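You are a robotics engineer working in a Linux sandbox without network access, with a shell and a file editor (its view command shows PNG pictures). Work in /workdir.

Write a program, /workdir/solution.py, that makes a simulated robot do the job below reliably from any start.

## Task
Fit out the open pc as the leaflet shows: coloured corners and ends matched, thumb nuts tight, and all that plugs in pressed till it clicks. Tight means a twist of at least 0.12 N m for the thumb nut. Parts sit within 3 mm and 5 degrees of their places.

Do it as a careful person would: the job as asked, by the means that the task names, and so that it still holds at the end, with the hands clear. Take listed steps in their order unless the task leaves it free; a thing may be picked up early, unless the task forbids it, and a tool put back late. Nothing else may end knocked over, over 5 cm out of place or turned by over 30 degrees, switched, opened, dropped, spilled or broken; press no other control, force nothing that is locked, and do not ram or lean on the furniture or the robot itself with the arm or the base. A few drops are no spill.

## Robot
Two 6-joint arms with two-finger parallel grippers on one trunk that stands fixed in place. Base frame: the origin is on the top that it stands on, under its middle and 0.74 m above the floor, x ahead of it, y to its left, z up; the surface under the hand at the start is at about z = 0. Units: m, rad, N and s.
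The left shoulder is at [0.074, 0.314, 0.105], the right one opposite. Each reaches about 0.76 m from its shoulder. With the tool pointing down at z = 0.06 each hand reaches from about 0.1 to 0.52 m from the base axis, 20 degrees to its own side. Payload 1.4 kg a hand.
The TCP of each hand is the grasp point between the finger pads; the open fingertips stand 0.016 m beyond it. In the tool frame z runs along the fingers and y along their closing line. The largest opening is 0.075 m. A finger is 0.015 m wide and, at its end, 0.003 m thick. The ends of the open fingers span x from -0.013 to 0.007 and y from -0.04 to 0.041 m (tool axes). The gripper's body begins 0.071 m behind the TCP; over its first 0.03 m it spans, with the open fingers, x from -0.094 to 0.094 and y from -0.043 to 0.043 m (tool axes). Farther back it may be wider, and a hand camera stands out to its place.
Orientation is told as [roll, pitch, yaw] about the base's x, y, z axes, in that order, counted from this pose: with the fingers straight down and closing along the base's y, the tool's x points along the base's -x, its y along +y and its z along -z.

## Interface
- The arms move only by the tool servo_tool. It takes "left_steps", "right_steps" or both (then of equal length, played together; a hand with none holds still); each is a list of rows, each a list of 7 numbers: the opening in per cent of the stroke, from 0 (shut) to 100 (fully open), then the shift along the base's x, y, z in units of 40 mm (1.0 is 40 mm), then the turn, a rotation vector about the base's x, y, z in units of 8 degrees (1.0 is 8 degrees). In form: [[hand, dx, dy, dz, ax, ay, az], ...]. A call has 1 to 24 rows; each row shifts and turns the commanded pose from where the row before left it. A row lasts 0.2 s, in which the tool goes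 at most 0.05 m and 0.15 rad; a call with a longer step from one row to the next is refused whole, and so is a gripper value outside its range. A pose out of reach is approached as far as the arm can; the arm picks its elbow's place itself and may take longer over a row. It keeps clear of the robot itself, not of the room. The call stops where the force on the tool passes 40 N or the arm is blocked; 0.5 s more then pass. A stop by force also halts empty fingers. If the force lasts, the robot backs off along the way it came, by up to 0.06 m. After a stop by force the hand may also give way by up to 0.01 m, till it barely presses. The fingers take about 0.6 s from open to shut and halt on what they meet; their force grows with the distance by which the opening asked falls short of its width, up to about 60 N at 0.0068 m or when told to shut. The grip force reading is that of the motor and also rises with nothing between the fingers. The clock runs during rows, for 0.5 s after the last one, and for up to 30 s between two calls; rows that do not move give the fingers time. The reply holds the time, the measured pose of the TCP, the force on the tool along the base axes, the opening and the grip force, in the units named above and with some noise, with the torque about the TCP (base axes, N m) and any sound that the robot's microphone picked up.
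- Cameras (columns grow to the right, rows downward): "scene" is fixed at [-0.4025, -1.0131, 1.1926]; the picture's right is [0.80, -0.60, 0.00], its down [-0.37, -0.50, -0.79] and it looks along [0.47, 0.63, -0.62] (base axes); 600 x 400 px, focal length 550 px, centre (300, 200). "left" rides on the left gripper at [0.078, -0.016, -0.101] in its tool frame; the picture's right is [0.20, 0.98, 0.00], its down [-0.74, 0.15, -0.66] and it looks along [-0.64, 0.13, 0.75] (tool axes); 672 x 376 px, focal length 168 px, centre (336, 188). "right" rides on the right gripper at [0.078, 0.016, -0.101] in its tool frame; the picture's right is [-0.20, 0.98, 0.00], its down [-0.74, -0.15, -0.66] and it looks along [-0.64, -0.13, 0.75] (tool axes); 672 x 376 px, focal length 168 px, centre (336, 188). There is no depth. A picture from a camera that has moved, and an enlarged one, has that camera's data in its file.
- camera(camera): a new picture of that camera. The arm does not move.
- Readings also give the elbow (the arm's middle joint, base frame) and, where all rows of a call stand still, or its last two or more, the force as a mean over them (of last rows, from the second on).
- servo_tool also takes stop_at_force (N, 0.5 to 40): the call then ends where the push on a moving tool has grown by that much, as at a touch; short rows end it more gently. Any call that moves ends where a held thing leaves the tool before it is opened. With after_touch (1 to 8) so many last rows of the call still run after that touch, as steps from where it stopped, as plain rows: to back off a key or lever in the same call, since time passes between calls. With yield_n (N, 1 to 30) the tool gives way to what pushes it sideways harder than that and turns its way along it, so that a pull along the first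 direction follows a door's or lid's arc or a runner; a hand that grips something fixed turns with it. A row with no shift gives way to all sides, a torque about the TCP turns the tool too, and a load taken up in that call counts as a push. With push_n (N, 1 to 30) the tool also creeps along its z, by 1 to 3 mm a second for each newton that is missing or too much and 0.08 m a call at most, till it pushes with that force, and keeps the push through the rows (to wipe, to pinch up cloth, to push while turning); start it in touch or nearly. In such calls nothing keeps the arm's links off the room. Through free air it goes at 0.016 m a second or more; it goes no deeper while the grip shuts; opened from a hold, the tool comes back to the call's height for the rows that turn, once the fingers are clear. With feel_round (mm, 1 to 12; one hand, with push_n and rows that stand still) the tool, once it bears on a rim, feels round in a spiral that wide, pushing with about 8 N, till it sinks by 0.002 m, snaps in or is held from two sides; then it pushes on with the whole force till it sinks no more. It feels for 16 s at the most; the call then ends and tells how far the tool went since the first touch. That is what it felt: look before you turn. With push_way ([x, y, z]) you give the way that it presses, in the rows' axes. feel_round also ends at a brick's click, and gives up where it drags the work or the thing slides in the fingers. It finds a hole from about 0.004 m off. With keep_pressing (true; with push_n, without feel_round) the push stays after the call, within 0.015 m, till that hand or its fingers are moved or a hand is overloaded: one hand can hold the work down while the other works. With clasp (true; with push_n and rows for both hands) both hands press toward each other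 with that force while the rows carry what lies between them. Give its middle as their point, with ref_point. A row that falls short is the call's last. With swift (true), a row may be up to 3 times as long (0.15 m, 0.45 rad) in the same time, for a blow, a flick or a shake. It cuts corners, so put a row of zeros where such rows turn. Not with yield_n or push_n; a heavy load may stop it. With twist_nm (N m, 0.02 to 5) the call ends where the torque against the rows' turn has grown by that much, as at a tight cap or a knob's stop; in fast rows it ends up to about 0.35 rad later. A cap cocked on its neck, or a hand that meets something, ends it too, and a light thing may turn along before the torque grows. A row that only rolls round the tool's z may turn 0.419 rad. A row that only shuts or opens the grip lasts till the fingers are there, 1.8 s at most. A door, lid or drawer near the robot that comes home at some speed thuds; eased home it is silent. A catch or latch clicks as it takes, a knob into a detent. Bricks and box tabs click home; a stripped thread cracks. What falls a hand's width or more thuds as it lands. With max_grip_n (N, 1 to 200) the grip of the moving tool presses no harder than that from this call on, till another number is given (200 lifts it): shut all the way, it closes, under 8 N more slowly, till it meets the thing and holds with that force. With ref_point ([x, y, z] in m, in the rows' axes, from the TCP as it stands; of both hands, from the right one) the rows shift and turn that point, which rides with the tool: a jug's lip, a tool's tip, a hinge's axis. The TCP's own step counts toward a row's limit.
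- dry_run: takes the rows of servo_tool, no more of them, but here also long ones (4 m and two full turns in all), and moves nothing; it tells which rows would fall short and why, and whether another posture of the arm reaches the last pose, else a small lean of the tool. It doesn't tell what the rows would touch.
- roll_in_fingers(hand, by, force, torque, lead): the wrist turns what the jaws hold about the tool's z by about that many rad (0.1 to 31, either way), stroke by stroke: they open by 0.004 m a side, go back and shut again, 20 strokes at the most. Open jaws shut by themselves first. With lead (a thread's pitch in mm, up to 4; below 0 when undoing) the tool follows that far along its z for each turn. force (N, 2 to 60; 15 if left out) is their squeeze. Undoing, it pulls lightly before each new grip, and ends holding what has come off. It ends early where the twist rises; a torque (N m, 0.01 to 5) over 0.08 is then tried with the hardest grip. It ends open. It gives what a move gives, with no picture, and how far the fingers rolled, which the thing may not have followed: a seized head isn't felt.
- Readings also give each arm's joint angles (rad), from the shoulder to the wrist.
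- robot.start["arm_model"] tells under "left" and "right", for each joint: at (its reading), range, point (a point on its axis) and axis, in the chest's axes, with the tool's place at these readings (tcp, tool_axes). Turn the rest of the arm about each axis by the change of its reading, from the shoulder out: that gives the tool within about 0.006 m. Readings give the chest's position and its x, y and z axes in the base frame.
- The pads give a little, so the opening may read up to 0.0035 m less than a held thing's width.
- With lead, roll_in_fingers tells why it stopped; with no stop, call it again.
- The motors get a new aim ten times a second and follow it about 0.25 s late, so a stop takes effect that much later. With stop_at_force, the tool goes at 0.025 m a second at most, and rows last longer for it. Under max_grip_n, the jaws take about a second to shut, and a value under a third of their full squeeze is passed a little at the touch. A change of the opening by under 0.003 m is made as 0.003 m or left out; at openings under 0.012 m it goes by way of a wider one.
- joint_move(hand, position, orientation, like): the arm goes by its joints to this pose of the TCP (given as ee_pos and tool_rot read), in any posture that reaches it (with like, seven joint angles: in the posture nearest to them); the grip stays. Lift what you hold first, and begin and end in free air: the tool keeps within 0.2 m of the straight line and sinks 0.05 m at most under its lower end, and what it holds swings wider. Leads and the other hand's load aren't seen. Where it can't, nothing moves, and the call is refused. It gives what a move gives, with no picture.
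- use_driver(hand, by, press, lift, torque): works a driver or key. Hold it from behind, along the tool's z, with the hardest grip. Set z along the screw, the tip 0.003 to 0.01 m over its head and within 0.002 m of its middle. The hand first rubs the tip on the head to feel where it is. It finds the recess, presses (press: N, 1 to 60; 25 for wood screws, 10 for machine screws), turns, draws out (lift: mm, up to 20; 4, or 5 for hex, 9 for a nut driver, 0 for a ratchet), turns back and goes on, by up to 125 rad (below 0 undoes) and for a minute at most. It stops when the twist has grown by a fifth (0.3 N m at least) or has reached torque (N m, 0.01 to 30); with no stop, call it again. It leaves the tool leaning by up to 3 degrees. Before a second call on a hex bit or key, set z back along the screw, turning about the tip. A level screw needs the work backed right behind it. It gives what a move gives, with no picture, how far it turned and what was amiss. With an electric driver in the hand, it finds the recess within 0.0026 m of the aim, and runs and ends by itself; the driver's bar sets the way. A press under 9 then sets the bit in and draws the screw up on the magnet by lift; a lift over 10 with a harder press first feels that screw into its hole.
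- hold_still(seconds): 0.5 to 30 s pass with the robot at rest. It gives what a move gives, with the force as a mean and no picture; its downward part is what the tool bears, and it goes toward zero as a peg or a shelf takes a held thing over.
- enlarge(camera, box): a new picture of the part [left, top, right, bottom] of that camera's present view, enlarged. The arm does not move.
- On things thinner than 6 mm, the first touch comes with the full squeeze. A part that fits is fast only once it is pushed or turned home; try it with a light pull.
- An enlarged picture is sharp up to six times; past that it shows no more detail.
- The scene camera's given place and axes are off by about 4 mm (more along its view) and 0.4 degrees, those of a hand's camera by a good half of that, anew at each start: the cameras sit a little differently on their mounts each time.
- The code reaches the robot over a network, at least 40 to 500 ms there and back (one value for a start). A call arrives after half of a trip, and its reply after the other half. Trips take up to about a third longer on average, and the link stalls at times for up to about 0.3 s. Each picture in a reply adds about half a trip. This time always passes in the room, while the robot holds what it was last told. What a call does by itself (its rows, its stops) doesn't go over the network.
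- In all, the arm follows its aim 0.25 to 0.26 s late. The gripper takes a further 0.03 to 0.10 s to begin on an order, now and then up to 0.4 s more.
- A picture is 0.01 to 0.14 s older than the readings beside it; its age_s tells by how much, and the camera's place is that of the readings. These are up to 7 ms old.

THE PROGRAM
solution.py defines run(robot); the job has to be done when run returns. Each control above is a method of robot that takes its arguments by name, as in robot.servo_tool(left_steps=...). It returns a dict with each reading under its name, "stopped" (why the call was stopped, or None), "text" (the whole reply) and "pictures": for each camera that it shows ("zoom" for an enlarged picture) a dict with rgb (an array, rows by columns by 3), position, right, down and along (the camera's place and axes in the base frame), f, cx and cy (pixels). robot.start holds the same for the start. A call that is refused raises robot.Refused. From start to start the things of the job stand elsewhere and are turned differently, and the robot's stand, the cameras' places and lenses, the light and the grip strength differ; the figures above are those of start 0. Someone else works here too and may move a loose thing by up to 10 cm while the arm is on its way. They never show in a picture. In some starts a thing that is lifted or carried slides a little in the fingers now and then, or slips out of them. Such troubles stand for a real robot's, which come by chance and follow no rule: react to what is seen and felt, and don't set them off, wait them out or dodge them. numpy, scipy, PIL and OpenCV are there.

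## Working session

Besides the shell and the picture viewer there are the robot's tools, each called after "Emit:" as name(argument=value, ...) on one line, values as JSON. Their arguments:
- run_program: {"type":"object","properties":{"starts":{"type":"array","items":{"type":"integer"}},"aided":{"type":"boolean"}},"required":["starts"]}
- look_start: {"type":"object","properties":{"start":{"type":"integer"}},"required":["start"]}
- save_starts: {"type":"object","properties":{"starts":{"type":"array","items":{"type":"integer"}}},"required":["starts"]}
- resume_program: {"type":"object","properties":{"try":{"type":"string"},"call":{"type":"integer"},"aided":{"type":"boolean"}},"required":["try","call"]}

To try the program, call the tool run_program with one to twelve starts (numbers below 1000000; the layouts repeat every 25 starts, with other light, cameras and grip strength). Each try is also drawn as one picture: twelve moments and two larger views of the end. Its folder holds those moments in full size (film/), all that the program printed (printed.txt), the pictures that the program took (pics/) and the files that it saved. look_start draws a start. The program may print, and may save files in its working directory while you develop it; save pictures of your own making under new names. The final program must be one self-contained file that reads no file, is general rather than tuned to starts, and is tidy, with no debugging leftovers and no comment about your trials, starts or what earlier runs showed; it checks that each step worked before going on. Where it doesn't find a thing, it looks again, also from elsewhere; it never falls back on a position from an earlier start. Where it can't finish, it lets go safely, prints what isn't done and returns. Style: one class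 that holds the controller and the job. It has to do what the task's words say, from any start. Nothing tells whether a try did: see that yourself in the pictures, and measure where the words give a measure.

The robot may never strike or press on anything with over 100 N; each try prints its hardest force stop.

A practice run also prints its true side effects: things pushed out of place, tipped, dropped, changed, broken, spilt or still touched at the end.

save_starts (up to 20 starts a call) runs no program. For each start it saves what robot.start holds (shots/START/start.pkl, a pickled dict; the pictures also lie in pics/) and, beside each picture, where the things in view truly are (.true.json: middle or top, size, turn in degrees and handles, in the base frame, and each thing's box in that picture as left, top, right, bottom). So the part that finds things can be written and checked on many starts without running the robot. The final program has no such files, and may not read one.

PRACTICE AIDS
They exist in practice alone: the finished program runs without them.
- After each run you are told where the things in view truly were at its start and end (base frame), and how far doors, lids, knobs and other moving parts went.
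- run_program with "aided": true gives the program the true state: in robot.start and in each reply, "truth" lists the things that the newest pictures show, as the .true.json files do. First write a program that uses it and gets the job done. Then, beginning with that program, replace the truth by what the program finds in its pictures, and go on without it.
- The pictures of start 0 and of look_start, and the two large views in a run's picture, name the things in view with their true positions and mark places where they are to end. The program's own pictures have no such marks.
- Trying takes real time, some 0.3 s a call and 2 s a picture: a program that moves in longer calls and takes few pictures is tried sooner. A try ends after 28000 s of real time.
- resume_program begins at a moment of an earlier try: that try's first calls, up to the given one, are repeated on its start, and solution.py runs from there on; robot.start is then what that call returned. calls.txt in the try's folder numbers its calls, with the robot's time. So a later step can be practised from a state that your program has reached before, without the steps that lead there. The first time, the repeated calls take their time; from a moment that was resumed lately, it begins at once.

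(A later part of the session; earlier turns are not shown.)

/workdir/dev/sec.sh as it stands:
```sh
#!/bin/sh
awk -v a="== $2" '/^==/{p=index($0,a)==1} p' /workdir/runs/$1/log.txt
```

```bash
cd /workdir; cat src/j_plan.py src/f_plan.py src/n_job.py
```

```text
    # ------------------------------------------------------------ choosing grips

    def rate(self, arm, tools, widths, openings, rise):
        """What it costs to have the hand at each of these poses, to work its fingers there and to lift it from there."""
        joints = self.solve(arm, tools)
        ease = np.minimum(self.reach(arm, joints), self.reach(arm, self.solve(arm, shifted(tools, rise * UP))))
        chosen = np.nonzero((ease > 0.03) & (tools[:, Z, Z] < -0.5) & (np.abs(tools[:, Z, Y]) < 0.8))[0]
        other, hand = self.other(arm), hand_skin(arm.side)
        parked = Record(**{**vars(other), "joints": self.parking(other), "load": None})
        costs, ends = np.full(len(tools), np.inf), hand.points[:, Z] > 0
        for batch in np.array_split(chosen, len(chosen) // 100 + 1) if len(chosen) else []:
            across = np.linspace(widths[batch] + 4 * MM, openings[batch], 4, endpoint=False)[..., None, None]
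            tips = apply(tools[batch], hand.points[ends] + hand.opens[ends] * across)
            room = np.minimum(self.room(arm, joints[batch], openings[batch], None, parked),
                              room_over(self.levels, tips, 2.5).min((0, 2)) + 0.5 * MM)
            costs[batch] = np.where(room > 0.5 * MM, 4 * MM / (np.abs(room) + MM) + 0.04 / ease[batch], np.inf)
        return costs + self.distrust(arm, joints)

    def distrust(self, arm, joints):
        """What it costs to come near postures in which something went wrong; it also makes the plans vary."""
        near = [3 * np.exp(-(length(joints - tried) / 0.4) ** 2) for who, tried in filter(None, self.setbacks) if who is arm]
        return sum(near) + 0.5 * len(self.setbacks) * self.random.random(len(joints))

    def rate_picks(self, arm, kind, frames, grips):
        """What it costs to pick a part up or set it down, for each of its poses and each grip."""
        tools = frames[:, None] @ grips.pose
        lever = length((apply(tools, PAD) - apply(frames, kind.shape.middle)[:, None])[..., :2])
        costs = self.rate(arm, tools.reshape(-1, 4, 4), *np.tile([grips.width, grips.opening], len(frames)), 0.5 * HOVER)
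        return costs.reshape(lever.shape) + grips.cost + (lever / 0.06) ** 2 + 2 * (1 + tools[..., Z, Z])

    def rate_seats(self, arm, kind, frames, grips):
        """What it costs to press a part home, for each of its poses there and each grip."""
        tools = (frames[:, None] @ grips.pose).reshape(-1, 4, 4)
        costs = self.rate(arm, tools, *np.tile([grips.width, grips.opening], len(frames)), kind.entry + 0.012)
        lead = deflection(arm.side, self.solve(arm, tools), -kind.force * UP)
        costs += 30 * np.maximum((lead / MOST_LEAD).max(1) - 0.85, 0) + (2 + kind.force / 6) * (1 + tools[:, Z, Z])
        lever = length(apply(grips.pose, PAD)[:, :2]) / (0.012 + 0.25 * kind.shape.high[:2].max())
        return costs.reshape(len(frames), -1) + grips.cost + lever ** 2 * (0.25 + kind.force / 48)

    def raised(self, frame, grips):
        """The grips for a part that lies in this pose, raised where the fingertips would meet what is under it."""
        tips = apply(frame @ grips.pose, fingertips(grips.opening))
        rise = np.clip(1.2 * MM - room_over(self.levels, tips - 0.01 * UP).min(1) - 0.01, 0, 3 * MM)
        grips = grips.copy()
        grips.pose = grips.approach = shifted(grips.pose, rise[:, None] * frame[Z, :3])
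        grips.cost += rise / (2 * MM)
        return grips

    def picks(self, arm, part, askew):
        """A part's grips with what it costs to pick it up in each.

        If need be the fingers close askew and wider, and so turn the part into the grip."""
        grips = self.raised(part.pose, part.kind.grips)
        grips.cost = self.rate_picks(arm, part.kind, part.pose[None], grips)[0]
        upper = np.nonzero((part.pose @ grips.pose)[:, Z, Z] < -0.3)[0]
        if askew and len(upper):
            index = self.random.choice(upper, 12000)
            steps = self.random.uniform(-1, 1, (len(index), 6)) * [25 * DEG, 4 * DEG, 30 * DEG, 3 * MM, 2 * MM, 0]
            steps *= self.random.random((len(index), 1)) ** 0.5
            trials = part.kind.grips[index]
            trials.pose = nudged(trials.pose @ pose(position=PAD), steps) @ pose(position=-PAD)
            trials.cost += 2 + (length(steps[:, :3]) / (14 * DEG)) ** 2
            near = np.nonzero(self.reach(arm, self.solve(arm, part.pose @ trials.pose)) > 0.03)[0][:2500]
            index, trials = index[near], self.raised(part.pose, trials[near])
            points = apply(inverse(trials.pose), part.kind.skin)
            for _ in range(5):
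                tight = room_to_hand(points, trials.opening[:, None]).min(1, initial=1) < 2 * MM
                trials.opening = np.minimum(trials.opening + 4 * MM * tight, STROKE)
            index, trials = index[~tight], self.raised(part.pose, trials[~tight])
            costs = self.rate_picks(arm, part.kind, part.pose[None], trials)[0]
            for k in cheapest(costs):
                if costs[k] < grips.cost[index[k]]:
                    grips[index[k]] = (*grips[index[k]].item()[:2], costs[k], trials.pose[k], trials.opening[k])
        return grips

    def seat_poses(self, kind, seat):
        return self.pc.pose @ pose(position=seat) @ kind.turns

    def plan(self, part, seat, askew=False):
        """The cheapest way to bring a part to its seat: its cost, the first arm and grip, and what follows."""
        kind, count = part.kind, len(part.kind.turns)
        self.chart(part)
        seats = self.seat_poses(kind, seat)
        best, holds, ends = Record(cost=np.inf), {}, {}
        for arm in self.arms:
            ends[arm.name] = np.tile(self.rate_seats(arm, kind, seats, kind.grips[:len(kind.grips) // count]).min(0), count)
            if arm.load:
                grips = grip_of(arm.load)
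                costs = self.rate_seats(arm, kind, seats, grips).min(0)
            elif self.other(arm).load:
                continue
            else:
                grips = self.picks(arm, part, askew)
                costs = grips.cost + ends[arm.name]
            if costs.min() < best.cost:
                best = Record(cost=costs.min(), arm=arm, grip=grips[costs.argmin()], then=functools.partial(self.insert, arm, seat))
            holds[arm.name] = grips[varied(grips, grips.cost, 24)]
        for planner in (self.plan_relay, self.plan_handovers):
            best = planner(kind, holds, ends, best)
        trace('plan', kind.name, 'holds', [len(h) for h in holds.values()], 'ends', np.array([e.min() for e in ends.values()]), 'cost %.1f' % best.cost, *([best.arm.name, best.then.func.__name__] if best.cost < 99 else []))  #dbg
        if best.cost > 15 and not askew and not any(arm.load for arm in self.arms):
            return self.plan(part, seat, True)
        return best

    def easier_places(self, part):
        """Shifts by which a part can slide over the table, and what it then costs to pick it up."""
        shape = part.shape
        ways = (self.pc.pose[:3, :3] @ spin(Z, np.arange(0, 360, 2.5) * DEG))[..., X]
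        shifts = ways[:, None] * np.r_[0:0.06:0.005, 0.06:0.28:0.01][:, None]
        core = apply(part.pose, np.clip(shape.skin, *np.sort([shape.low + 5 * MM, shape.high - 5 * MM], 0)))
        solid = cv2.morphologyEx(self.ground, cv2.MORPH_OPEN, np.ones((7, 7)))
        room = room_over(relief(self.scene([part]), solid), core + shifts[..., None, :], 9)
        free = np.minimum.accumulate((room < 0).sum(-1) <= (room[0, 0] < 0).sum(), 1) & (length(shifts) > 0.015)
        shifts, costs = shifts[free], 10 * length(shifts[free]) + 2 - 80 * np.clip(room[free], 0, 0.025).mean(-1)
        kept = thin_out(pose(position=shifts), costs, np.zeros((1, 3)), 30, 0.025)
        flat = bedded(part.kind, part.pose, 45 * DEG)
        frames, grips = shifted(flat, shifts[kept]), self.raised(flat, part.kind.grips)
        picks = [self.rate_picks(arm, part.kind, frames, grips) for arm in self.arms] if len(kept) else np.zeros((2, 0, 4))
        remote = lambda frames: np.min([length(frames[..., :3, 3] - shoulder(side)) for side in (1, -1)], 0)
        nearer = np.where(remote(frames) < remote(part.pose) - 0.02, 40 * remote(frames), np.inf) if remote(part.pose) > 0.55 else np.inf
        picks = np.sort(np.hstack(picks))[:, :4]
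        return shifts[kept], costs[kept] + np.minimum(np.minimum(picks, picks[:, :1] + 4).mean(1), nearer)

    def plan_shove(self, part):
        """The cheapest way to slide a part, under the shut fingertips or before them, to where it is easy to pick up."""
        self.chart(part)
        middle, points = apply(part.pose, part.shape.middle), apply(part.pose, part.shape.skin)
        foot = middle * [1, 1, 0]
        top = foot - room_over(relief([(part.shape, part.pose)], 0 * self.ground), foot) * UP
        shifts, onward = self.easier_places(part)
        onward += 2 * REGRIP
        turns = axes_from(self.random.normal([0, 0, -1], [0.8, 0.8, 0], (20000, 3)), self.random.normal(size=(20000, 3)))
        turns = turns[(turns[:, Z] @ (hand_skin(1).points[::5] - TIP * UP).T).min(1) > -0.008]
        best = Record(cost=np.inf)
        for k, arm in itertools.product(cheapest(onward)[:12], self.arms):
            way = unit(shifts[k])
            behind = ((middle - points) @ way)[np.abs(np.cross(way, points - middle)[:, Z]) < 0.012].max(initial=0)
            rolls = part.kind.round and abs(way @ part.pose[:3, Z]) < 0.95
            rear = foot + (points[:, Z].min() + 5 * MM) * UP - (behind + 0.011) * way
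            for tip, shift in [(rear, shifts[k] + 6 * MM * way), (top, shifts[k])][:(2 - rolls) * (onward[k] + 2 < best.cost)]:
                tools = pose(turns, tip - TIP * turns[..., Z])
                tools = tools[self.reach(arm, self.solve(arm, tools)) > 0.03][:800]
                tools = tools[(tip is top) | (room_to_hand(apply(inverse(tools), points), 0).min(1) > 3 * MM)]
                costs = 2 * (1 + tools[:, Z, Z]) + onward[k] + (tip is top)
                costs += 9 * (FORCE_MODE[0] == (tip is rear))  #dbg
                for share in (0, 1, 0.33, 0.67):
                    left = np.isfinite(costs)
                    if left.any():
                        costs[left] += self.rate(arm, shifted(tools[left], share * shift), *np.zeros((2, left.sum())), 0.01) / 4
                if costs.min(initial=np.inf) < best.cost:
                    best = Record(cost=costs.min(), arm=arm, tool=tools[costs.argmin()], shift=shift)
        trace('shove', part.kind.name, 'cost %.1f' % best.cost, *([best.arm.name, 'tip', apply(best.tool, TIP * UP) / MM, 'tilt %.0f' % (math.acos(-best.tool[Z, Z]) / DEG), best.shift / MM] if best.cost < 99 else []))  #dbg
        return best

    def free_spots(self, radius, count, least=5 * MM):
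        """Places where the table is bare within this radius, the handiest for both arms first."""
        places = np.array([(x, y, 0) for x in np.arange(0.1, 0.5, 0.015) for y in np.arange(-0.5, 0.5, 0.015)])
        disc = np.array([spin(Z, angle)[:, X] * r for angle in np.arange(0, 6.28, 0.3) for r in np.arange(0, radius, 0.006)])
        room = room_over(self.levels, places[:, None] + disc + 2 * MM * UP, 20).min(1)
        awkward = np.max([length(places - shoulder(side)) for side in (1, -1)], 0) - 4 * room + (room < 5 * MM)
        spots = []
        for place in places[np.argsort(awkward)][room[np.argsort(awkward)] > least]:
            if len(spots) < count and all(length(place - spot) > 0.04 for spot in spots):
                spots.append(place)
        return np.reshape(spots, (-1, 3))

    def plan_relay(self, kind, holds, ends, best):
        """The best plan, or a cheaper one in which the part is set down on the table and taken up anew."""
        if not kind.stands or best.cost < 2 + REGRIP:
            return best
        places = self.free_spots(length(kind.shape.high[:2]) + 0.006, 6)
        spots = pose(spin(Z, np.arange(12) * 30 * DEG), places[:, None]).reshape(-1, 4, 4)
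        onward = np.full(len(spots), np.inf)
        for arm in self.arms if len(spots) else []:
            chosen = varied(kind.grips, ends[arm.name][:len(kind.grips) // len(kind.turns)], 8)
            if len(chosen):
                costs = self.rate_picks(arm, kind, spots, self.raised(spots[0], kind.grips[chosen])) + ends[arm.name][chosen]
                onward = np.minimum(onward, costs.min(1))
        for arm in self.arms if len(spots) else []:
            grips = holds.get(arm.name, [])[:12]
            if len(grips):
                costs = self.rate_picks(arm, kind, spots, grips) + onward[:, None] + REGRIP
                spot, k = np.unravel_index(costs.argmin(), costs.shape)
                if costs.min() < best.cost:
                    best = Record(cost=costs.min(), arm=arm, grip=grips[k], then=functools.partial(self.set_down, arm, spots[spot]))
        return best

    def plan_handovers(self, kind, holds, ends, best):
        """The best plan, or a cheaper one in which the hands pass the part to each other once or more."""
        least = min(grips.cost.min(initial=np.inf) for grips in holds.values())
        awkward = kind.grips.cost + (length(apply(kind.grips.pose, PAD) - kind.shape.middle) / 0.06) ** 2
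        for passes in range(3):
            onward = {}
            for giver in self.arms:
                ahead = ends[self.other(giver).name]
                chosen = varied(kind.grips, np.where(least + REGRIP + ahead < best.cost, ahead, np.inf), 60)
                grips, own = kind.grips[chosen], holds.get(giver.name, kind.grips[:0])
                costs = own.cost[:, None] + passing_costs(own, grips) + ahead[chosen]
                for i, j in zip(*np.unravel_index(cheapest(costs.ravel())[:12], costs.shape)) if costs.size else []:
                    joints = self.meeting(giver, kind, own[i], grips[j]) if costs[i, j] < best.cost else None
                    if joints is not None:
                        best = Record(cost=costs[i, j], arm=giver, grip=own[i],
                                      then=functools.partial(self.hand_over, giver, joints, grips[j]))
                onward[giver.name] = grips, ahead[chosen]
            if passes == 2 or best.cost < least + (passes + 2) * REGRIP + 2:
                break
            between = self.random.permutation(len(kind.grips))[:300]
            ends = {name: np.full(len(kind.grips), np.inf) for name in ends}
            for name, (grips, ahead) in onward.items():
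                costs = passing_costs(kind.grips[between], grips[:24]) + ahead[:24]
                ends[name][between] = awkward[between] + costs.min(1, initial=np.inf)
        return best

    def meeting(self, giver, kind, held, grip):
        """The giver's joint angles at which the other hand can come to this grip, or None."""
        taker = self.other(giver)
        tools = meeting_poses(giver.side)
        theirs = tools @ inverse(held.pose) @ grip.pose
        gives, takes = (self.solve(arm, np.stack([own, own @ BACK], 1)) for arm, own in ((giver, tools), (taker, theirs)))
        ease = np.minimum(self.reach(giver, gives), self.reach(taker, takes)).min(1)
        doubts = self.distrust(giver, gives[:, 0]) + self.distrust(taker, takes[:, 1])
        load = Record(part=kind, pose=inverse(held.pose))
        for k in cheapest(np.where(ease > 0.08, 0.6 * tools[:, Z, 3] - np.minimum(ease, 0.3) + 0.05 * doubts, np.inf))[:80]:
            if self.room(giver, gives[k], held.width, load).min() > 0.025 < self.room(taker, takes[k], grip.width).min():
                posed = lambda arm, joints, width: Record(**{**vars(arm), "joints": joints, "load": None, "width": width})
                if min(self.room(giver, gives[k], held.width, None, posed(taker, takes[k, 0], grip.width)).min(),
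                       self.room(taker, takes[k], grip.width, None, posed(giver, gives[k, 0], held.width)).min()) > 2 * MM:
                    return gives[k, 0]
        return None

# ---------------------------------------------------------------- planning

HOVER = 0.04
BACK = pose(position=[0, 0, -HOVER])
PECKS = np.array([0, 0, 1.2, 1.5]) * MM    # how far beside its seat a part is aimed, touch after touch
FEEL = 8    # N, with which a part is felt into its seat
PITCH = 0.8 * MM
TIGHT = 0.17    # N m
CLEAR = 0.27    # the share of its edges that are found where a thing shows clearly
THIN = 2.5 * MM    # a grip up to this width can't be told from an empty one by the opening
REGRIP = 4    # what a change of grip costs a plan
SETBACKS = 12    # borne in one step before it is given up


def cheapest(costs):
    """The indices of the finite costs, the lowest first."""
    return np.argsort(costs)[:np.isfinite(costs).sum()]


def grip_of(load):
    return as_grips([(inverse(load.pose), load.width, 0)])


def slack_of(frame, slide=1):
    """The covariance of a step of a part that was gripped to have this pose in the tool's axes, and may have slid."""
    across = math.sqrt(slide)
    return about(pose(position=-PAD) @ frame, doubt([across, 3 * slide, across], [2 * slide, 0.8 * across, 2 * slide]))


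def holding(load, frame, height):
    """The tool's pose at which a held part is this high over a pose."""
    return shifted(frame, height * UP) @ inverse(load.pose)


def varied(grips, costs, count):
    """The indices of cheap grips of which no two are much alike."""
    return thin_out(grips.pose[:len(costs)], costs, [PAD, [0, 0, -0.06], [-0.05, 0, -0.03]], count, 0.016)


def passing_costs(first, second):
    """What it costs to pass a part from each of the first grips to each of the second."""
    room = room_between(first, second)
    return np.where(room > 2 * MM, REGRIP + 6 * MM / np.maximum(room, MM), np.inf)


@functools.lru_cache(2)
def meeting_poses(side):
    """Tool poses, spread at random, that an arm reaches with ease in the air between the two arms."""
    random = np.random.default_rng(1)
    tools = pose(Rotation.from_quat(random.normal(size=(40000, 4))).as_matrix(),
                 random.uniform([0.17, -0.12, 0.1], [0.42, 0.12, 0.32], (40000, 3)))
    return tools[leeway(unchain(side, tools)) > 0.15][:4000]

    # ------------------------------------------------------------ the steps of the leaflet

    def recover(self):
        """Eases both hands off whatever they touch and takes them clear."""
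        self.chart()
        for arm in sorted(self.arms, key=lambda arm: bool(arm.load)):
            try:
                self.relax(arm)
                if not arm.load and arm.width < MM:
                    self.grip(arm, 2 * SLACK)
                tool = self.tool(arm)
                room = lambda shifts: self.room_for(arm, self.displaced(arm, tool, shifts))
                if self.room_for(arm, arm.joints[None])[0] < 0.02:
                    ways = HOVER * np.array([UP, -tool[:3, Z]])
                    self.withdraw(arm, ways[(room(ways / 3) + room(ways)).argmax()])
                self.anchor(arm)
                if arm.load:
                    arm.load.sure = False
                else:
                    self.park(arm)
            except (Trouble, self.robot.Refused) as trouble:
                print(f"While clearing the hands, {trouble}.")

    def persist(self, step, *arguments):
        """Repeats a step till it tells that it is done, and clears the hands after each setback."""
        self.setbacks = []
        for _ in range(6 * SETBACKS):
            try:
                if step(*arguments):
                    return
            except (Trouble, self.robot.Refused) as trouble:
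                print(f"Trying again: {trouble}.")
                save(self, 'trouble')  #dbg
                self.recover()
                self.setbacks.append(self.attempt)
                if len(self.setbacks) > SETBACKS:
                    raise Trouble(trouble) from None
        raise Trouble("it does not get on")

    def advance(self, kind, seat):
        """Does the next thing that brings a part of this kind into this seat; tells whether it is home."""
        if self.pc.astray:
            self.look_for_pc()
        parts = [thing for thing in self.things if thing.kind and thing.kind.name == kind.name]
        for part in parts:
            if part.seat is not None and np.array_equal(part.seat, seat):
                return not kind.proud or self.tighten(part)
        for part in parts:
            if part.pose is None and (part.last is not None or all(p.pose is None or p.seat is not None for p in parts)):
                self.look_for(part)
        holder = next((arm for arm in self.arms if arm.load), None)
        if holder:
            self.feel_load(holder)
            plan = self.plan(holder.load.part, seat)
            plan.then() if plan.cost < np.inf else self.put_down(holder)
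            return False
        loose = [part for part in parts if part.seat is None and part.pose is not None]
        if not loose:
            raise Trouble(f"no {kind.name} was found")
        strayed = [part for part in loose if self.in_pc(apply(part.pose, part.shape.middle)[None])[0]]
        part, plan = min(((part, self.plan(part, seat)) for part in strayed or loose), key=lambda pair: pair[1].cost)
        low = np.ptp(apply(part.pose, part.shape.skin)[:, Z]) < 0.03 or plan.cost == np.inf
        aside = self.plan_shove(part) if low and plan.cost > 3 * REGRIP else plan
        if aside.cost + REGRIP < plan.cost:
            self.shove(aside.arm, part, aside.tool, aside.shift)
        elif plan.cost < np.inf:
            self.take(plan.arm, part, plan.grip)
        else:
            self.lose(part, "lies where no grip was found for it", doubted=True)
        return False

    def let_go(self):
        """Puts what is held down on the table, gently, and takes both hands away."""
        for arm in self.arms * 3:
            try:
                if arm.load:
                    self.put_down(arm)
            except (Trouble, self.robot.Refused) as trouble:
                print(f"While letting go, {trouble}.")
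                self.recover()
                self.setbacks.append(self.attempt)
        self.recover()

    def get_ready(self):
        """Finds the PC, learns the arms' errors on it and takes stock of the table."""
        views = [view for arm in self.arms for view in self.sweep(arm, (0.6, -0.1, -0.8))]
        self.pc.pose = self.find_pc(views)
        self.calibrate()
        self.take_stock(views)
        return True

    def work(self):
        """Does the job in the leaflet's order."""
        steps = [(kind, seat) for kind in self.kinds for seat in kind.seats]
        try:
            self.wake()
            self.persist(self.get_ready)
            while steps:
                self.persist(self.advance, *steps[0])
                steps.pop(0)
            print("The PC is fitted out.")
        except (Trouble, self.robot.Refused) as trouble:
            print(f"Stopped: {trouble}. Not fitted: {', '.join(kind.name for kind, _ in steps)}.")
        self.let_go()


def run(robot):
    Assembler(robot).work()
```

```bash
cd /workdir; sh dev/sec.sh 045_start26 7.0 | cut -c1-200 | tail -50; grep -n -i "stop\|halt" runs/045_start26/printed.txt | cut -c1-200 | head
```

```text
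== 7.0 network card
[291] plan network card holds [5, 0] ends [2.3 0.3] cost 7.5 left hand_over
[297] inspect network card found 0.02 merit 0.00 [-4.4  0.3  0.1 -0.1 -2.1 -0.9] at [315.7 255.6  21.2] rivals 0.40 0.79 0.69 1.00
Trying again: the network card is not where it was.
[299] anchored [ 0.  -0.1  0.1  0.   0.   0.1] F [ 0.1 -0.7  0.7]
[302] anchored [0. 0. 0. 0. 0. 0.] F [-0.5  0.2  1.1]
[316] look_for network card 4 [361.  300.   11.6] up [1.  0.1 0. ] merit 0.35
[323]   closer [357.9 299.1  11.6] up [1.  0.1 0. ] merit 0.47
[323] plan network card holds [3, 0] ends [2.4 0.4] cost 8.2 left hand_over
[327] inspect network card found 0.80 merit 0.63 [-0.1 -0.3 -0.  -0.5 -0.5 -0.4] at [358.3 298.7  11. ] rivals 0.06 0.46 0.05 0.25 0.30
[336] load network card views 1 found 0.76 width 45.1 [-0.1 -0.2 -0.3  1.3 -0.2 -0.9]
[336] plan network card holds [1] ends [2.3 0.3] cost 5.1 left hand_over
[344]    register right found 0.52 [0.1 0.3 0.7] [-3.2 -4.1  4.2]
[344] load network card views 2 found 0.57 width 45.1 [ 1.2 -0.1  0.1  0.1 -0.3 -1.1]
[348] offer found 0.49 [ 0.4 -0.  -0.   2.1 -3.8 -3.9]
[353] offer found 0.46 [-0.4  0.6 -0.3 -0.3  2.4 -1.7]
[360] closed width 10.4 for 9.9
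[364] load network card views 1 found 0.36 width 9.6 [-0.6  1.5  0.1  1.6 -0.4 -0.5]
[364] plan network card holds [1] ends [2.3 0.5] cost 0.5 right insert
[369]    register right found 0.46 [-0.1 -0.  -0.5] [-0.8 -1.3 -0.8]
[370]    register left found 0.46 [-0.8  0.1 -0.9] [-1.8 -1.7  2.7]
[370] load network card views 2 found 0.27 width 9.6 [-0.  -0.8  0.1  0.9  0.3 -1.7]
[376]    register left found 0.32 [-0.3  0.3  0.3] [3.5 2.4 1.6]
[376] load network card views 2 found 0.46 width 9.6 [-0.7 -1.3 -0.3 -0.8 -0.5  3.4]
[376] shown network card  found 0.46 choice 0 1.00 0.34 0.35 0.31 0.32 0.24 0.29 0.19 0.32 0.24 0.46 0.42
[376] plan network card holds [1] ends [2.3 0.4] cost 0.5 right insert
[382]    register right found 0.49 [-0.1 -0.1 -0.4] [-1.6 -0.7 -1.2]
[383]    register left found 0.46 [-0.9 -0.2 -0.8] [-0.7 -1.3  4.2]
[383] load network card views 2 found 0.24 width 9.6 [-0.2  0.  -0.   0.7  0.   0.4]
[385]    register right found 0.50 [-0.  -0.  -0.3] [-1.8 -0.6 -1.1]
[386]    register left found 0.45 [-0.9 -0.2 -0.7] [-0.6 -1.4  4.1]
[386] load network card views 2 found 0.22 width 9.6 [-0.1  0.1 -0.1  0.1 -0.   0. ]
[397] touch [-0.1  0.1 -0.1 -0.6 -1.  -2.8] F [-1.3 -0.3 -0.1] 
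[398]    register right found 0.49 [-0.  -0.  -0.2] [-2.3  0.3 -1.2]
[399]    register left found 0.46 [-0.8 -0.2 -0.7] [-1.2 -1.5  3.8]
[399] load network card views 2 found 0.22 width 9.6 [-0.1  0.1 -0.   0.3 -0.1  0.2]
[399]   seen [-0.1  0.1  0.  -1.1 -0.4 -3.2] height -3.1 F [-1.3 -0.3 -0.1] 
[402]    register right found 0.50 [ 0.  -0.1 -0.2] [-2.   0.1 -1.5]
[403]    register left found 0.45 [-0.9 -0.2 -0.8] [-0.9 -1.8  3.5]
[403] load network card views 2 found 0.25 width 9.6 [-0.2 -0.1 -0.  -0.2  0.1 -0.3]
[412] touch [-0.2  0.2 -0.2 -0.6 -0.9 -2.4] F [0.4 0.3 1.1] 
[413]    register right found 0.49 [-0.1  0.  -0.3] [-2.  -0.5 -1.3]
[414]    register left found 0.44 [-0.9 -0.2 -0.8] [-1.2 -1.7  3.9]
[414] load network card views 2 found 0.22 width 9.6 [-0.   0.4  0.1 -0.   0.1 -0.1]
[414]   seen [-0.7  0.3 -0.4 -0.7 -1.7 -2.2] height -1.8 F [0.4 0.3 1.1] in
[415]    press 8 moved [ 0.1  2.2 -3.5] F [-0.8 -3.3  5.2]
[416]    press 16 moved [-0.4  2.7 -5.1] F [-0.2 -1.5 13.5]
[417]    press 22 moved [-0.7  2.9 -6.7] F [-0.1 -1.7 17.8]
[418]    press 27 moved [-2.1  3.3 -8.1] F [-0.5 -3.  21.5]
[418] pressed 27 F [-0.5 -3.  21.5] click
```

```bash
cd /workdir; cat src/g_robot.py
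```

```text
# ---------------------------------------------------------------- the job

class Trouble(Exception):
    """A step did not go as planned."""


class Assembler:
    """Drives both arms, keeps track of the things on the table and fits the parts into the PC."""

    def __init__(self, robot):
        self.robot = robot
        self.random = np.random.default_rng(0)
        self.arms = [Record(name=name, side=side, offsets=np.zeros(6), play=np.zeros(6), trim=np.zeros(6),
                            load=None, opening=STROKE, joints=unchain(side, read_pose(robot.start, name)), white=None)
                     for name, side in (("left", 1), ("right", -1))]
        self.clicks = 0    # heard so far, less the pops of what came out again
        self.attempt = None    # the arm last sent to work, and its joint angles there
        self.setbacks = []    # the attempts that failed in the step at hand
        self.note(robot.start)
        for arm in self.arms:
            arm.aim = read_pose(robot.start, arm.name)
            whole = robot.start["pictures"][arm.name]
            arm.given_mount = arm.mount = inverse(arm.aim) @ camera_pose(whole)
            arm.lens = Record(f=whole["f"], centre=np.array([whole["cx"], whole["cy"]]),
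                              size=np.array(whole["rgb"].shape[1::-1]))
        self.stand = np.eye(4)
        self.pc = Record(kind=None, shape=pc_shape(), pose=None, astray=False)
        self.kinds = part_kinds()
        self.things = []
        self.fixtures = relief([(fixtures_shape(), np.eye(4))], np.zeros(MAP_SIZE))[..., 0] * np.float32(1e-4)
        self.clutter = np.zeros(MAP_SIZE // 2, np.float32)
        self.ground = self.fixtures
        self.levels = None

    # ------------------------------------------------------------ where the arms are

    def note(self, reply):
        """Takes in the readings of a reply."""
        for arm in self.arms:
            joints = read_joints(reply, arm.name, arm.side)
            arm.play = np.clip(arm.play - (joints - arm.joints), -PLAY, PLAY)
            arm.joints = joints
            arm.width = reply[arm.name + "_gripper_width"]
            arm.force = np.array(reply[arm.name + "_wrist_force"])
            arm.torque = np.array(reply[arm.name + "_ft_torque"])
        self.clicks += str(reply.get("heard")).count("snap") - str(reply.get("heard")).count("pop")
        return reply

    def other(self, arm):
        return self.arms[arm is self.arms[0]]

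    def links(self, arm, joints):
        """Where the arm truly is at these readings."""
        joints = joints + arm.offsets
        links = chain(arm.side, joints + sag(arm.side, joints))
        return Record(tool=self.stand @ links.tool, points=apply(self.stand, links.points))

    def tool(self, arm):
        return self.links(arm, arm.joints + arm.play).tool

    def solve(self, arm, tool):
        """The readings at which the tool truly has this pose."""
        joints = unchain(arm.side, inverse(self.stand) @ tool)
        return joints - sag(arm.side, joints) - arm.offsets

    def reach(self, arm, joints):
        return np.minimum(leeway(joints), leeway(joints + arm.offsets))

    def displaced(self, arm, tool, shifts):
        """The readings that carry the pads from this pose by each shift; the hand turns where a joint is at its limit."""
        start, tools = self.solve(arm, tool), shifted(tool, shifts)
        low = np.minimum(JOINT_LOW + 0.03 - np.minimum(arm.offsets, 0), start)
        high = np.maximum(JOINT_HIGH - 0.03 - np.maximum(arm.offsets, 0), start)
        joints = np.tile(start, (len(shifts), 1))
        for _ in range(10):
            links, reached = chain(arm.side, joints), self.links(arm, joints).tool
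            levers = np.cross(links.axes, apply(links.tool, PAD)[:, None] - links.points)
            slopes = np.concatenate([0.03 * links.axes, levers], -1)
            turns = log_rot(tools[:, :3, :3] @ np.swapaxes(reached[:, :3, :3], 1, 2))
            misses = np.c_[0.03 * turns, apply(tools, PAD) - apply(reached, PAD)][..., None]
            for _ in range(3):
                step = np.linalg.solve(slopes @ np.swapaxes(slopes, 1, 2) + 1e-5 * np.eye(6), slopes @ misses)[..., 0]
                slopes[np.where(step < 0, joints <= low, joints >= high)] = 0
            joints = np.clip(joints + step / np.maximum(length(step) / 0.15, 1)[:, None], low, high)
        return joints

    def present(self, without=()):
        """All that is known to rest on the table or in the PC."""
        held = [arm.load.part for arm in self.arms if arm.load]
        return [thing for thing in [self.pc] + self.things
                if thing.pose is not None and not any(thing is t for t in [*without, *held])]

    def scene(self, without=()):
        return [(thing.shape, thing.pose) for thing in self.present(without)]

    def chart(self, *without):
        self.levels = relief(self.scene(without), self.ground)

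    def room(self, arm, joints, opening, load=None, company=None):
        """The least distance of the arm and its load from the things and from company, at each row of joints."""
        links = self.links(arm, joints)
        hand = hand_skin(arm.side)
        points = hand_points(arm.side, links.tool, opening)
        room = (room_over(self.levels, points, np.where(hand.room > 0, 1, 2.5)) - hand.room).min(-1)
        _, upper, elbow, pitch, wrist, _ = np.moveaxis(links.points[..., None, :], -3, 0)
        limbs = np.concatenate([elbow + k * (pitch - elbow) for k in np.linspace(0, 1, 6)] + [wrist], -2)
        room = np.minimum(room, room_over(self.levels, limbs).min(-1) - 0.04)
        rough = points[..., hand.room > 3 * MM, :]
        if load:
            carried = apply(links.tool @ load.pose, load.part.shape.skin)
            room = np.minimum(room, room_over(self.levels, carried).min(-1))
            rough = np.concatenate([rough, carried], -2)
        room = np.minimum(room, room_along(upper, elbow, rough).min(-1) - 0.04)
        room = np.minimum(room, 1.5 * room_to_trunk(arm.side, joints, opening))
        if company:
            room = np.minimum(room, self.room_from(company, np.concatenate([points, rough], -2), limbs))
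        return room

    def room_from(self, arm, points, limbs):
        """The least distance of each row of points, and of limbs around them, from this arm."""
        links = self.links(arm, arm.joints)
        joints = np.r_[links.points[1:5], [apply(links.tool, [-0.044, 0, -0.1])]]
        bones = list(zip(joints, joints[1:]))
        room = np.min([room_along(a, b, limbs).min(-1) - 0.09 for a, b in bones]
                      + [room_along(a, b, points[..., ::5, :]).min(-1) - 0.055 for a, b in bones[:3]], 0)
        near = length(points[:, 0] - links.tool[:3, 3]) < 0.35
        if near.any():
            local = apply(inverse(links.tool), points[near])
            beside = room_beside(hand_solids(arm.side, round(arm.width, 3)), local)
            if arm.load:
                beside = np.minimum(beside, room_beside(arm.load.part.shape.bulk, apply(inverse(arm.load.pose), local)))
            room[near] = np.minimum(room[near], beside.min(-1))
        return room

    # ------------------------------------------------------------ moving

    def send(self, arm, aims, rest=0, **options):
        """Commands these read poses, a row each; gives the reply of the last call."""
        aims = np.concatenate([[arm.aim], aims, np.repeat([aims[-1] if len(aims) else arm.aim], rest, 0)])
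        moves = gap(aims[:-1], aims[1:])
        counts = np.int32(np.maximum(length(moves[:, :3]) / 0.149, length(moves[:, 3:]) / 0.049)) + 1
        aims = np.concatenate([aims[:1]] + [nudged(aim, np.outer(np.arange(1, count + 1) / count, move))
                                            for aim, move, count in zip(aims, moves, counts)])
        turns = log_rot(aims[1:, :3, :3] @ np.swapaxes(aims[:-1, :3, :3], 1, 2)) / (8 * DEG)
        shifts = np.diff(aims[:, :3, 3], axis=0) / 0.04
        rows = np.c_[np.full(len(turns), arm.opening / STROKE * 100), shifts, turns]
        for first in range(0, len(rows), 24):
            reply = self.note(self.robot.servo_tool(**{arm.name + "_steps": rows[first:first + 24].tolist()}, **options))
            arm.aim = aims[first:first + 25][-1]
            audit(arm, reply)  #dbg
            reply["halt"] = reply["stopped"] or next((key for key in reply if "out of reach" in key), None)
            if reply["halt"]:
                self.anchor(arm)
                break
        if arm.load and "left the tool" in str(reply["halt"]):
            self.miss_load(arm)
        return reply

    def unhindered(self, arm, reply):
        if reply["halt"]:
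            raise Trouble(f"the {arm.name} arm was held up ({reply['halt']})")

    def paced(self, arm, waypoints, pace=1.0):
        """Read poses, a row each, that lead through these joint angles, easing in and out."""
        corners = np.r_[[unchain(arm.side, arm.aim)], waypoints]
        dense = np.concatenate([np.linspace(a, b, 20, endpoint=False) for a, b in zip(corners, corners[1:])]
                               + [corners[-1:]])
        tools = chain(arm.side, dense).tool
        steps = gap(tools[:-1], tools[1:])
        effort = np.r_[0, np.cumsum(np.maximum(length(steps[:, :3]) / 0.145, length(steps[:, 3:]) / 0.045) + 1e-9)]
        count = max(1, math.ceil(effort[-1] / pace + min(1.5, effort[-1])))
        speeds = np.minimum(1, np.minimum(np.arange(count) + 0.8, count - np.arange(count) - 0.3) / 2)
        speeds = np.minimum(speeds * effort[-1] / speeds.sum(), 1)
        marks = np.cumsum(speeds)
        if marks[-1] < effort[-1] - 1e-6:
            marks = np.linspace(0, effort[-1], count + 1)[1:]
        return chain(arm.side, np.stack([np.interp(marks, effort, column) for column in dense.T], -1)).tool

    def glide(self, arm, waypoints, pace=1.0, rest=0):
        self.unhindered(arm, self.send(arm, self.paced(arm, waypoints, pace), rest))

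    def anchor(self, arm):
        """Sets the command to where the hand is, so that it is known from here on."""
        arm.aim = here = chain(arm.side, arm.joints).tool
        angles = Rotation.from_matrix(here[:3, :3] @ DOWNWARD).as_euler("xyz")
        try:
            self.note(self.robot.joint_move(hand=arm.name, position=here[:3, 3].tolist(), orientation=angles.tolist(),
                                            like=np.insert(arm.joints, 2, 0).tolist()))
            trace('anchored', steps(here, chain(arm.side, arm.joints).tool), 'F', arm.force, level=1.5)  #dbg
        except self.robot.Refused as refusal:
            print(f"The {arm.name} arm stays as it is: {refusal}.")

    def room_for(self, arm, joints):
        """The room that the arm, as it now is, would have at each row of joints."""
        opening = arm.width if arm.load else max(arm.opening, arm.width)
        return self.room(arm, joints, opening, arm.load, self.other(arm))

    def headroom(self, arm, tool):
        """The shift from this pose of the tool, upward or else backward, that gives the arm room to move about."""
        ways = np.r_[[UP], spin(Y, np.array([0, -35, -70, 35]) * DEG)[..., Z] @ -tool[:3, :3].T]
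        shifts = (ways[:, None] * np.arange(0, 0.1, 0.01)[:, None]).reshape(-1, 3)
        joints = self.displaced(arm, tool, shifts)
        turned = length(gap(tool, self.links(arm, joints).tool)[:, :3])
        room = self.room_for(arm, joints)
        passable = (leeway(joints) > min(leeway(joints[0]), 0) - 0.01) & (room > min(2 * room[0], room[0], 5 * MM) - 2 * MM)
        open_way = np.minimum.accumulate(passable.reshape(len(ways), -1), 1)
        worth = np.minimum(room, 0.02) - 0.05 * (3 * length(shifts) - 2 * shifts[:, Z] * ~shifts[:, :2].any(1)) - 0.02 * turned
        return shifts[np.where(open_way.ravel(), worth, -1).argmax()]

    def route(self, arm, goal):
        """Waypoints from here to these joint angles that keep the arm clear, or None; ways are grown from both ends."""
        start = arm.joints
        ends = self.room_for(arm, np.array([start, goal]))
        tips = chain(arm.side, np.array([start, goal])).tool[:, :3, 3]

        def clear(a, b):
            joints = np.linspace(a, b, int(np.abs((b - a) * [2, 2, 2, 1.5, 1, 0.6]).max() / 0.07) + 3)
            away = length(chain(arm.side, joints).tool[:, None, :3, 3] - tips)
            needed = np.minimum(0.022, (ends - 2 * MM + 0.2 * away).min(1))
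            if leeway(joints).min() < min(leeway(np.array([a, b])).min(), 0.05) - 0.01:
                return False
            return all((self.room_for(arm, joints[k::3]) >= needed[k::3]).all() for k in range(3))

        if self.reach(arm, goal) < -0.01 or ends[1] < -3 * MM:
            return None
        if clear(start, goal):
            return [goal]
        leaving, arriving = [[start]], [[goal]]
        for k in range(160):
            own, others = (leaving, arriving) if k % 2 else (arriving, leaving)
            way = own[self.random.integers(len(own)) * (k > 12)]
            lifts = self.random.normal([0, -0.25, 0.1, -0.2, 0, 0], [0.25, 0.2, 0.3, 0.25, 0.25, 0.2], (6, 6))
            vias = way[-1] + lifts * self.random.uniform(0.3, 1.2)
            vias = vias[self.reach(arm, vias) > 0.01]
            via = vias[np.minimum(self.room_for(arm, vias), 0.06).argmax()] if len(vias) else way[-1]
            if len(vias) and clear(way[-1], via):
                own.append(way + [via])
                for rest in [others[0]] + sorted(others[1:], key=lambda rest: length(rest[-1] - via))[:3]:
                    if clear(via, rest[-1]):
                        return (own[-1] + rest[::-1])[::1 if k % 2 else -1][1:]
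        return None

    def travel(self, arm, goal, rest=0):
        self.withdraw(arm, self.headroom(arm, self.tool(arm)))
        waypoints = self.route(arm, goal)
        if waypoints is None:
            raise Trouble(f"there is no clear way for the {arm.name} arm")
        self.glide(arm, waypoints, rest=rest)
        arm.trim = np.zeros(6)

    def visit(self, arm, goal, rest):
        """Goes to these joint angles if there is a clear way within the arm's reach; tells whether it got there."""
        waypoints = self.route(arm, goal)
        if waypoints is None:
            return False
        reply = self.send(arm, self.paced(arm, waypoints), rest)
        if reply["stopped"]:
            self.unhindered(arm, reply)
        return not reply["halt"]

    def posture(self, arm, heading, radius, height, tilt):
        """Joint angles with the hand at this radius and heading (outward is positive) from its shoulder."""
        turn = spin(Z, arm.side * heading)
        place = shoulder(arm.side) * [1, 1, 0] + turn @ [radius, 0, height]
        return unchain(arm.side, pose(turn @ spin(Y, -tilt) @ DOWNWARD, place))

    def parking(self, arm):
        return self.posture(arm, 0.7, 0.18, 0.24, 0.45)

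    def park(self, arm):
        goal = self.parking(arm)
        if np.abs(goal - arm.joints).max() > 0.1:
            self.travel(arm, goal)

    def grip(self, arm, opening):
        arm.opening = float(np.clip(opening, 0, STROKE))
        self.send(arm, np.zeros((0, 4, 4)), 1)

    # ------------------------------------------------------------ looking

    def picture(self, arm, middle, zoom):
        """An enlarged picture from this hand, around a pixel of its whole view."""
        size = arm.lens.size
        half = size / 2 / np.clip(zoom, 1.01, 6)
        middle = np.clip(middle, half + 0.01, size - half - 0.01)
        shot = self.robot.enlarge(camera=arm.name, box=[*(middle - half), *(middle + half)])["pictures"]["zoom"]
        joints = unchain(arm.side, camera_pose(shot) @ inverse(arm.given_mount)) + arm.play
        tool = self.links(arm, joints).tool
        return Record(arm=arm, joints=joints, tool=tool, pose=tool @ arm.mount, own=self.robot_scene(arm, tool),
                      rgb=cv2.GaussianBlur(np.asarray(shot["rgb"], np.uint8), (0, 0), 0.7), white=arm.white,
                      f=shot["f"], centre=np.array([shot["cx"], shot["cy"]]), size=size)

    def robot_scene(self, arm, tool):
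        """What a hand's camera may see of the robot: its own fingers and upper arm, and the other arm."""
        other = self.other(arm)
        theirs = self.links(other, other.joints + other.play)
        return ([(fingers_shape(round(arm.width, 4)), tool), (hand_shape(other.side, round(other.width, 4)), theirs.tool)]
                + arm_scene(self.links(arm, arm.joints))[:1] + arm_scene(theirs))

    def look_at(self, arm, points, spare=0.0):
        """A picture from this hand that holds these points, with some m to spare around them."""
        lens = arm.lens
        local = apply(inverse(self.tool(arm) @ arm.mount), points)
        pixels = np.clip(project(lens, local), 0, lens.size)
        extent = np.ptp(pixels, axis=0) + 2 * spare * lens.f / np.median(local[:, Z])
        return self.picture(arm, (pixels.min(0) + pixels.max(0)) / 2, (lens.size / np.maximum(extent, 1)).min())

    def viewpoints(self, arm, targets, distances, lowest=0.35):
        """Joint angles, spread at random, from which the hand's camera sees a target past its fingers."""
        count = len(targets)
        draw = lambda low, high: self.random.uniform(low, high, count)
        heading, rise = draw(-math.pi, math.pi), np.arcsin(draw(lowest, 1))
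        ray = -np.stack([np.cos(rise) * np.cos(heading), np.cos(rise) * np.sin(heading), np.sin(rise)], -1)
        in_camera = axes_from([0, -0.55, 1], [0, 1, 0])
        turn = axes_from(ray, self.random.normal(size=(count, 3))) @ in_camera.T
        joints = self.solve(arm, pose(turn, targets - ray * draw(*distances)[:, None]) @ inverse(arm.mount))
        return joints[(self.reach(arm, joints) > 0.08) & (np.abs(joints[:, 4] - math.pi / 2) < 0.8)]
```

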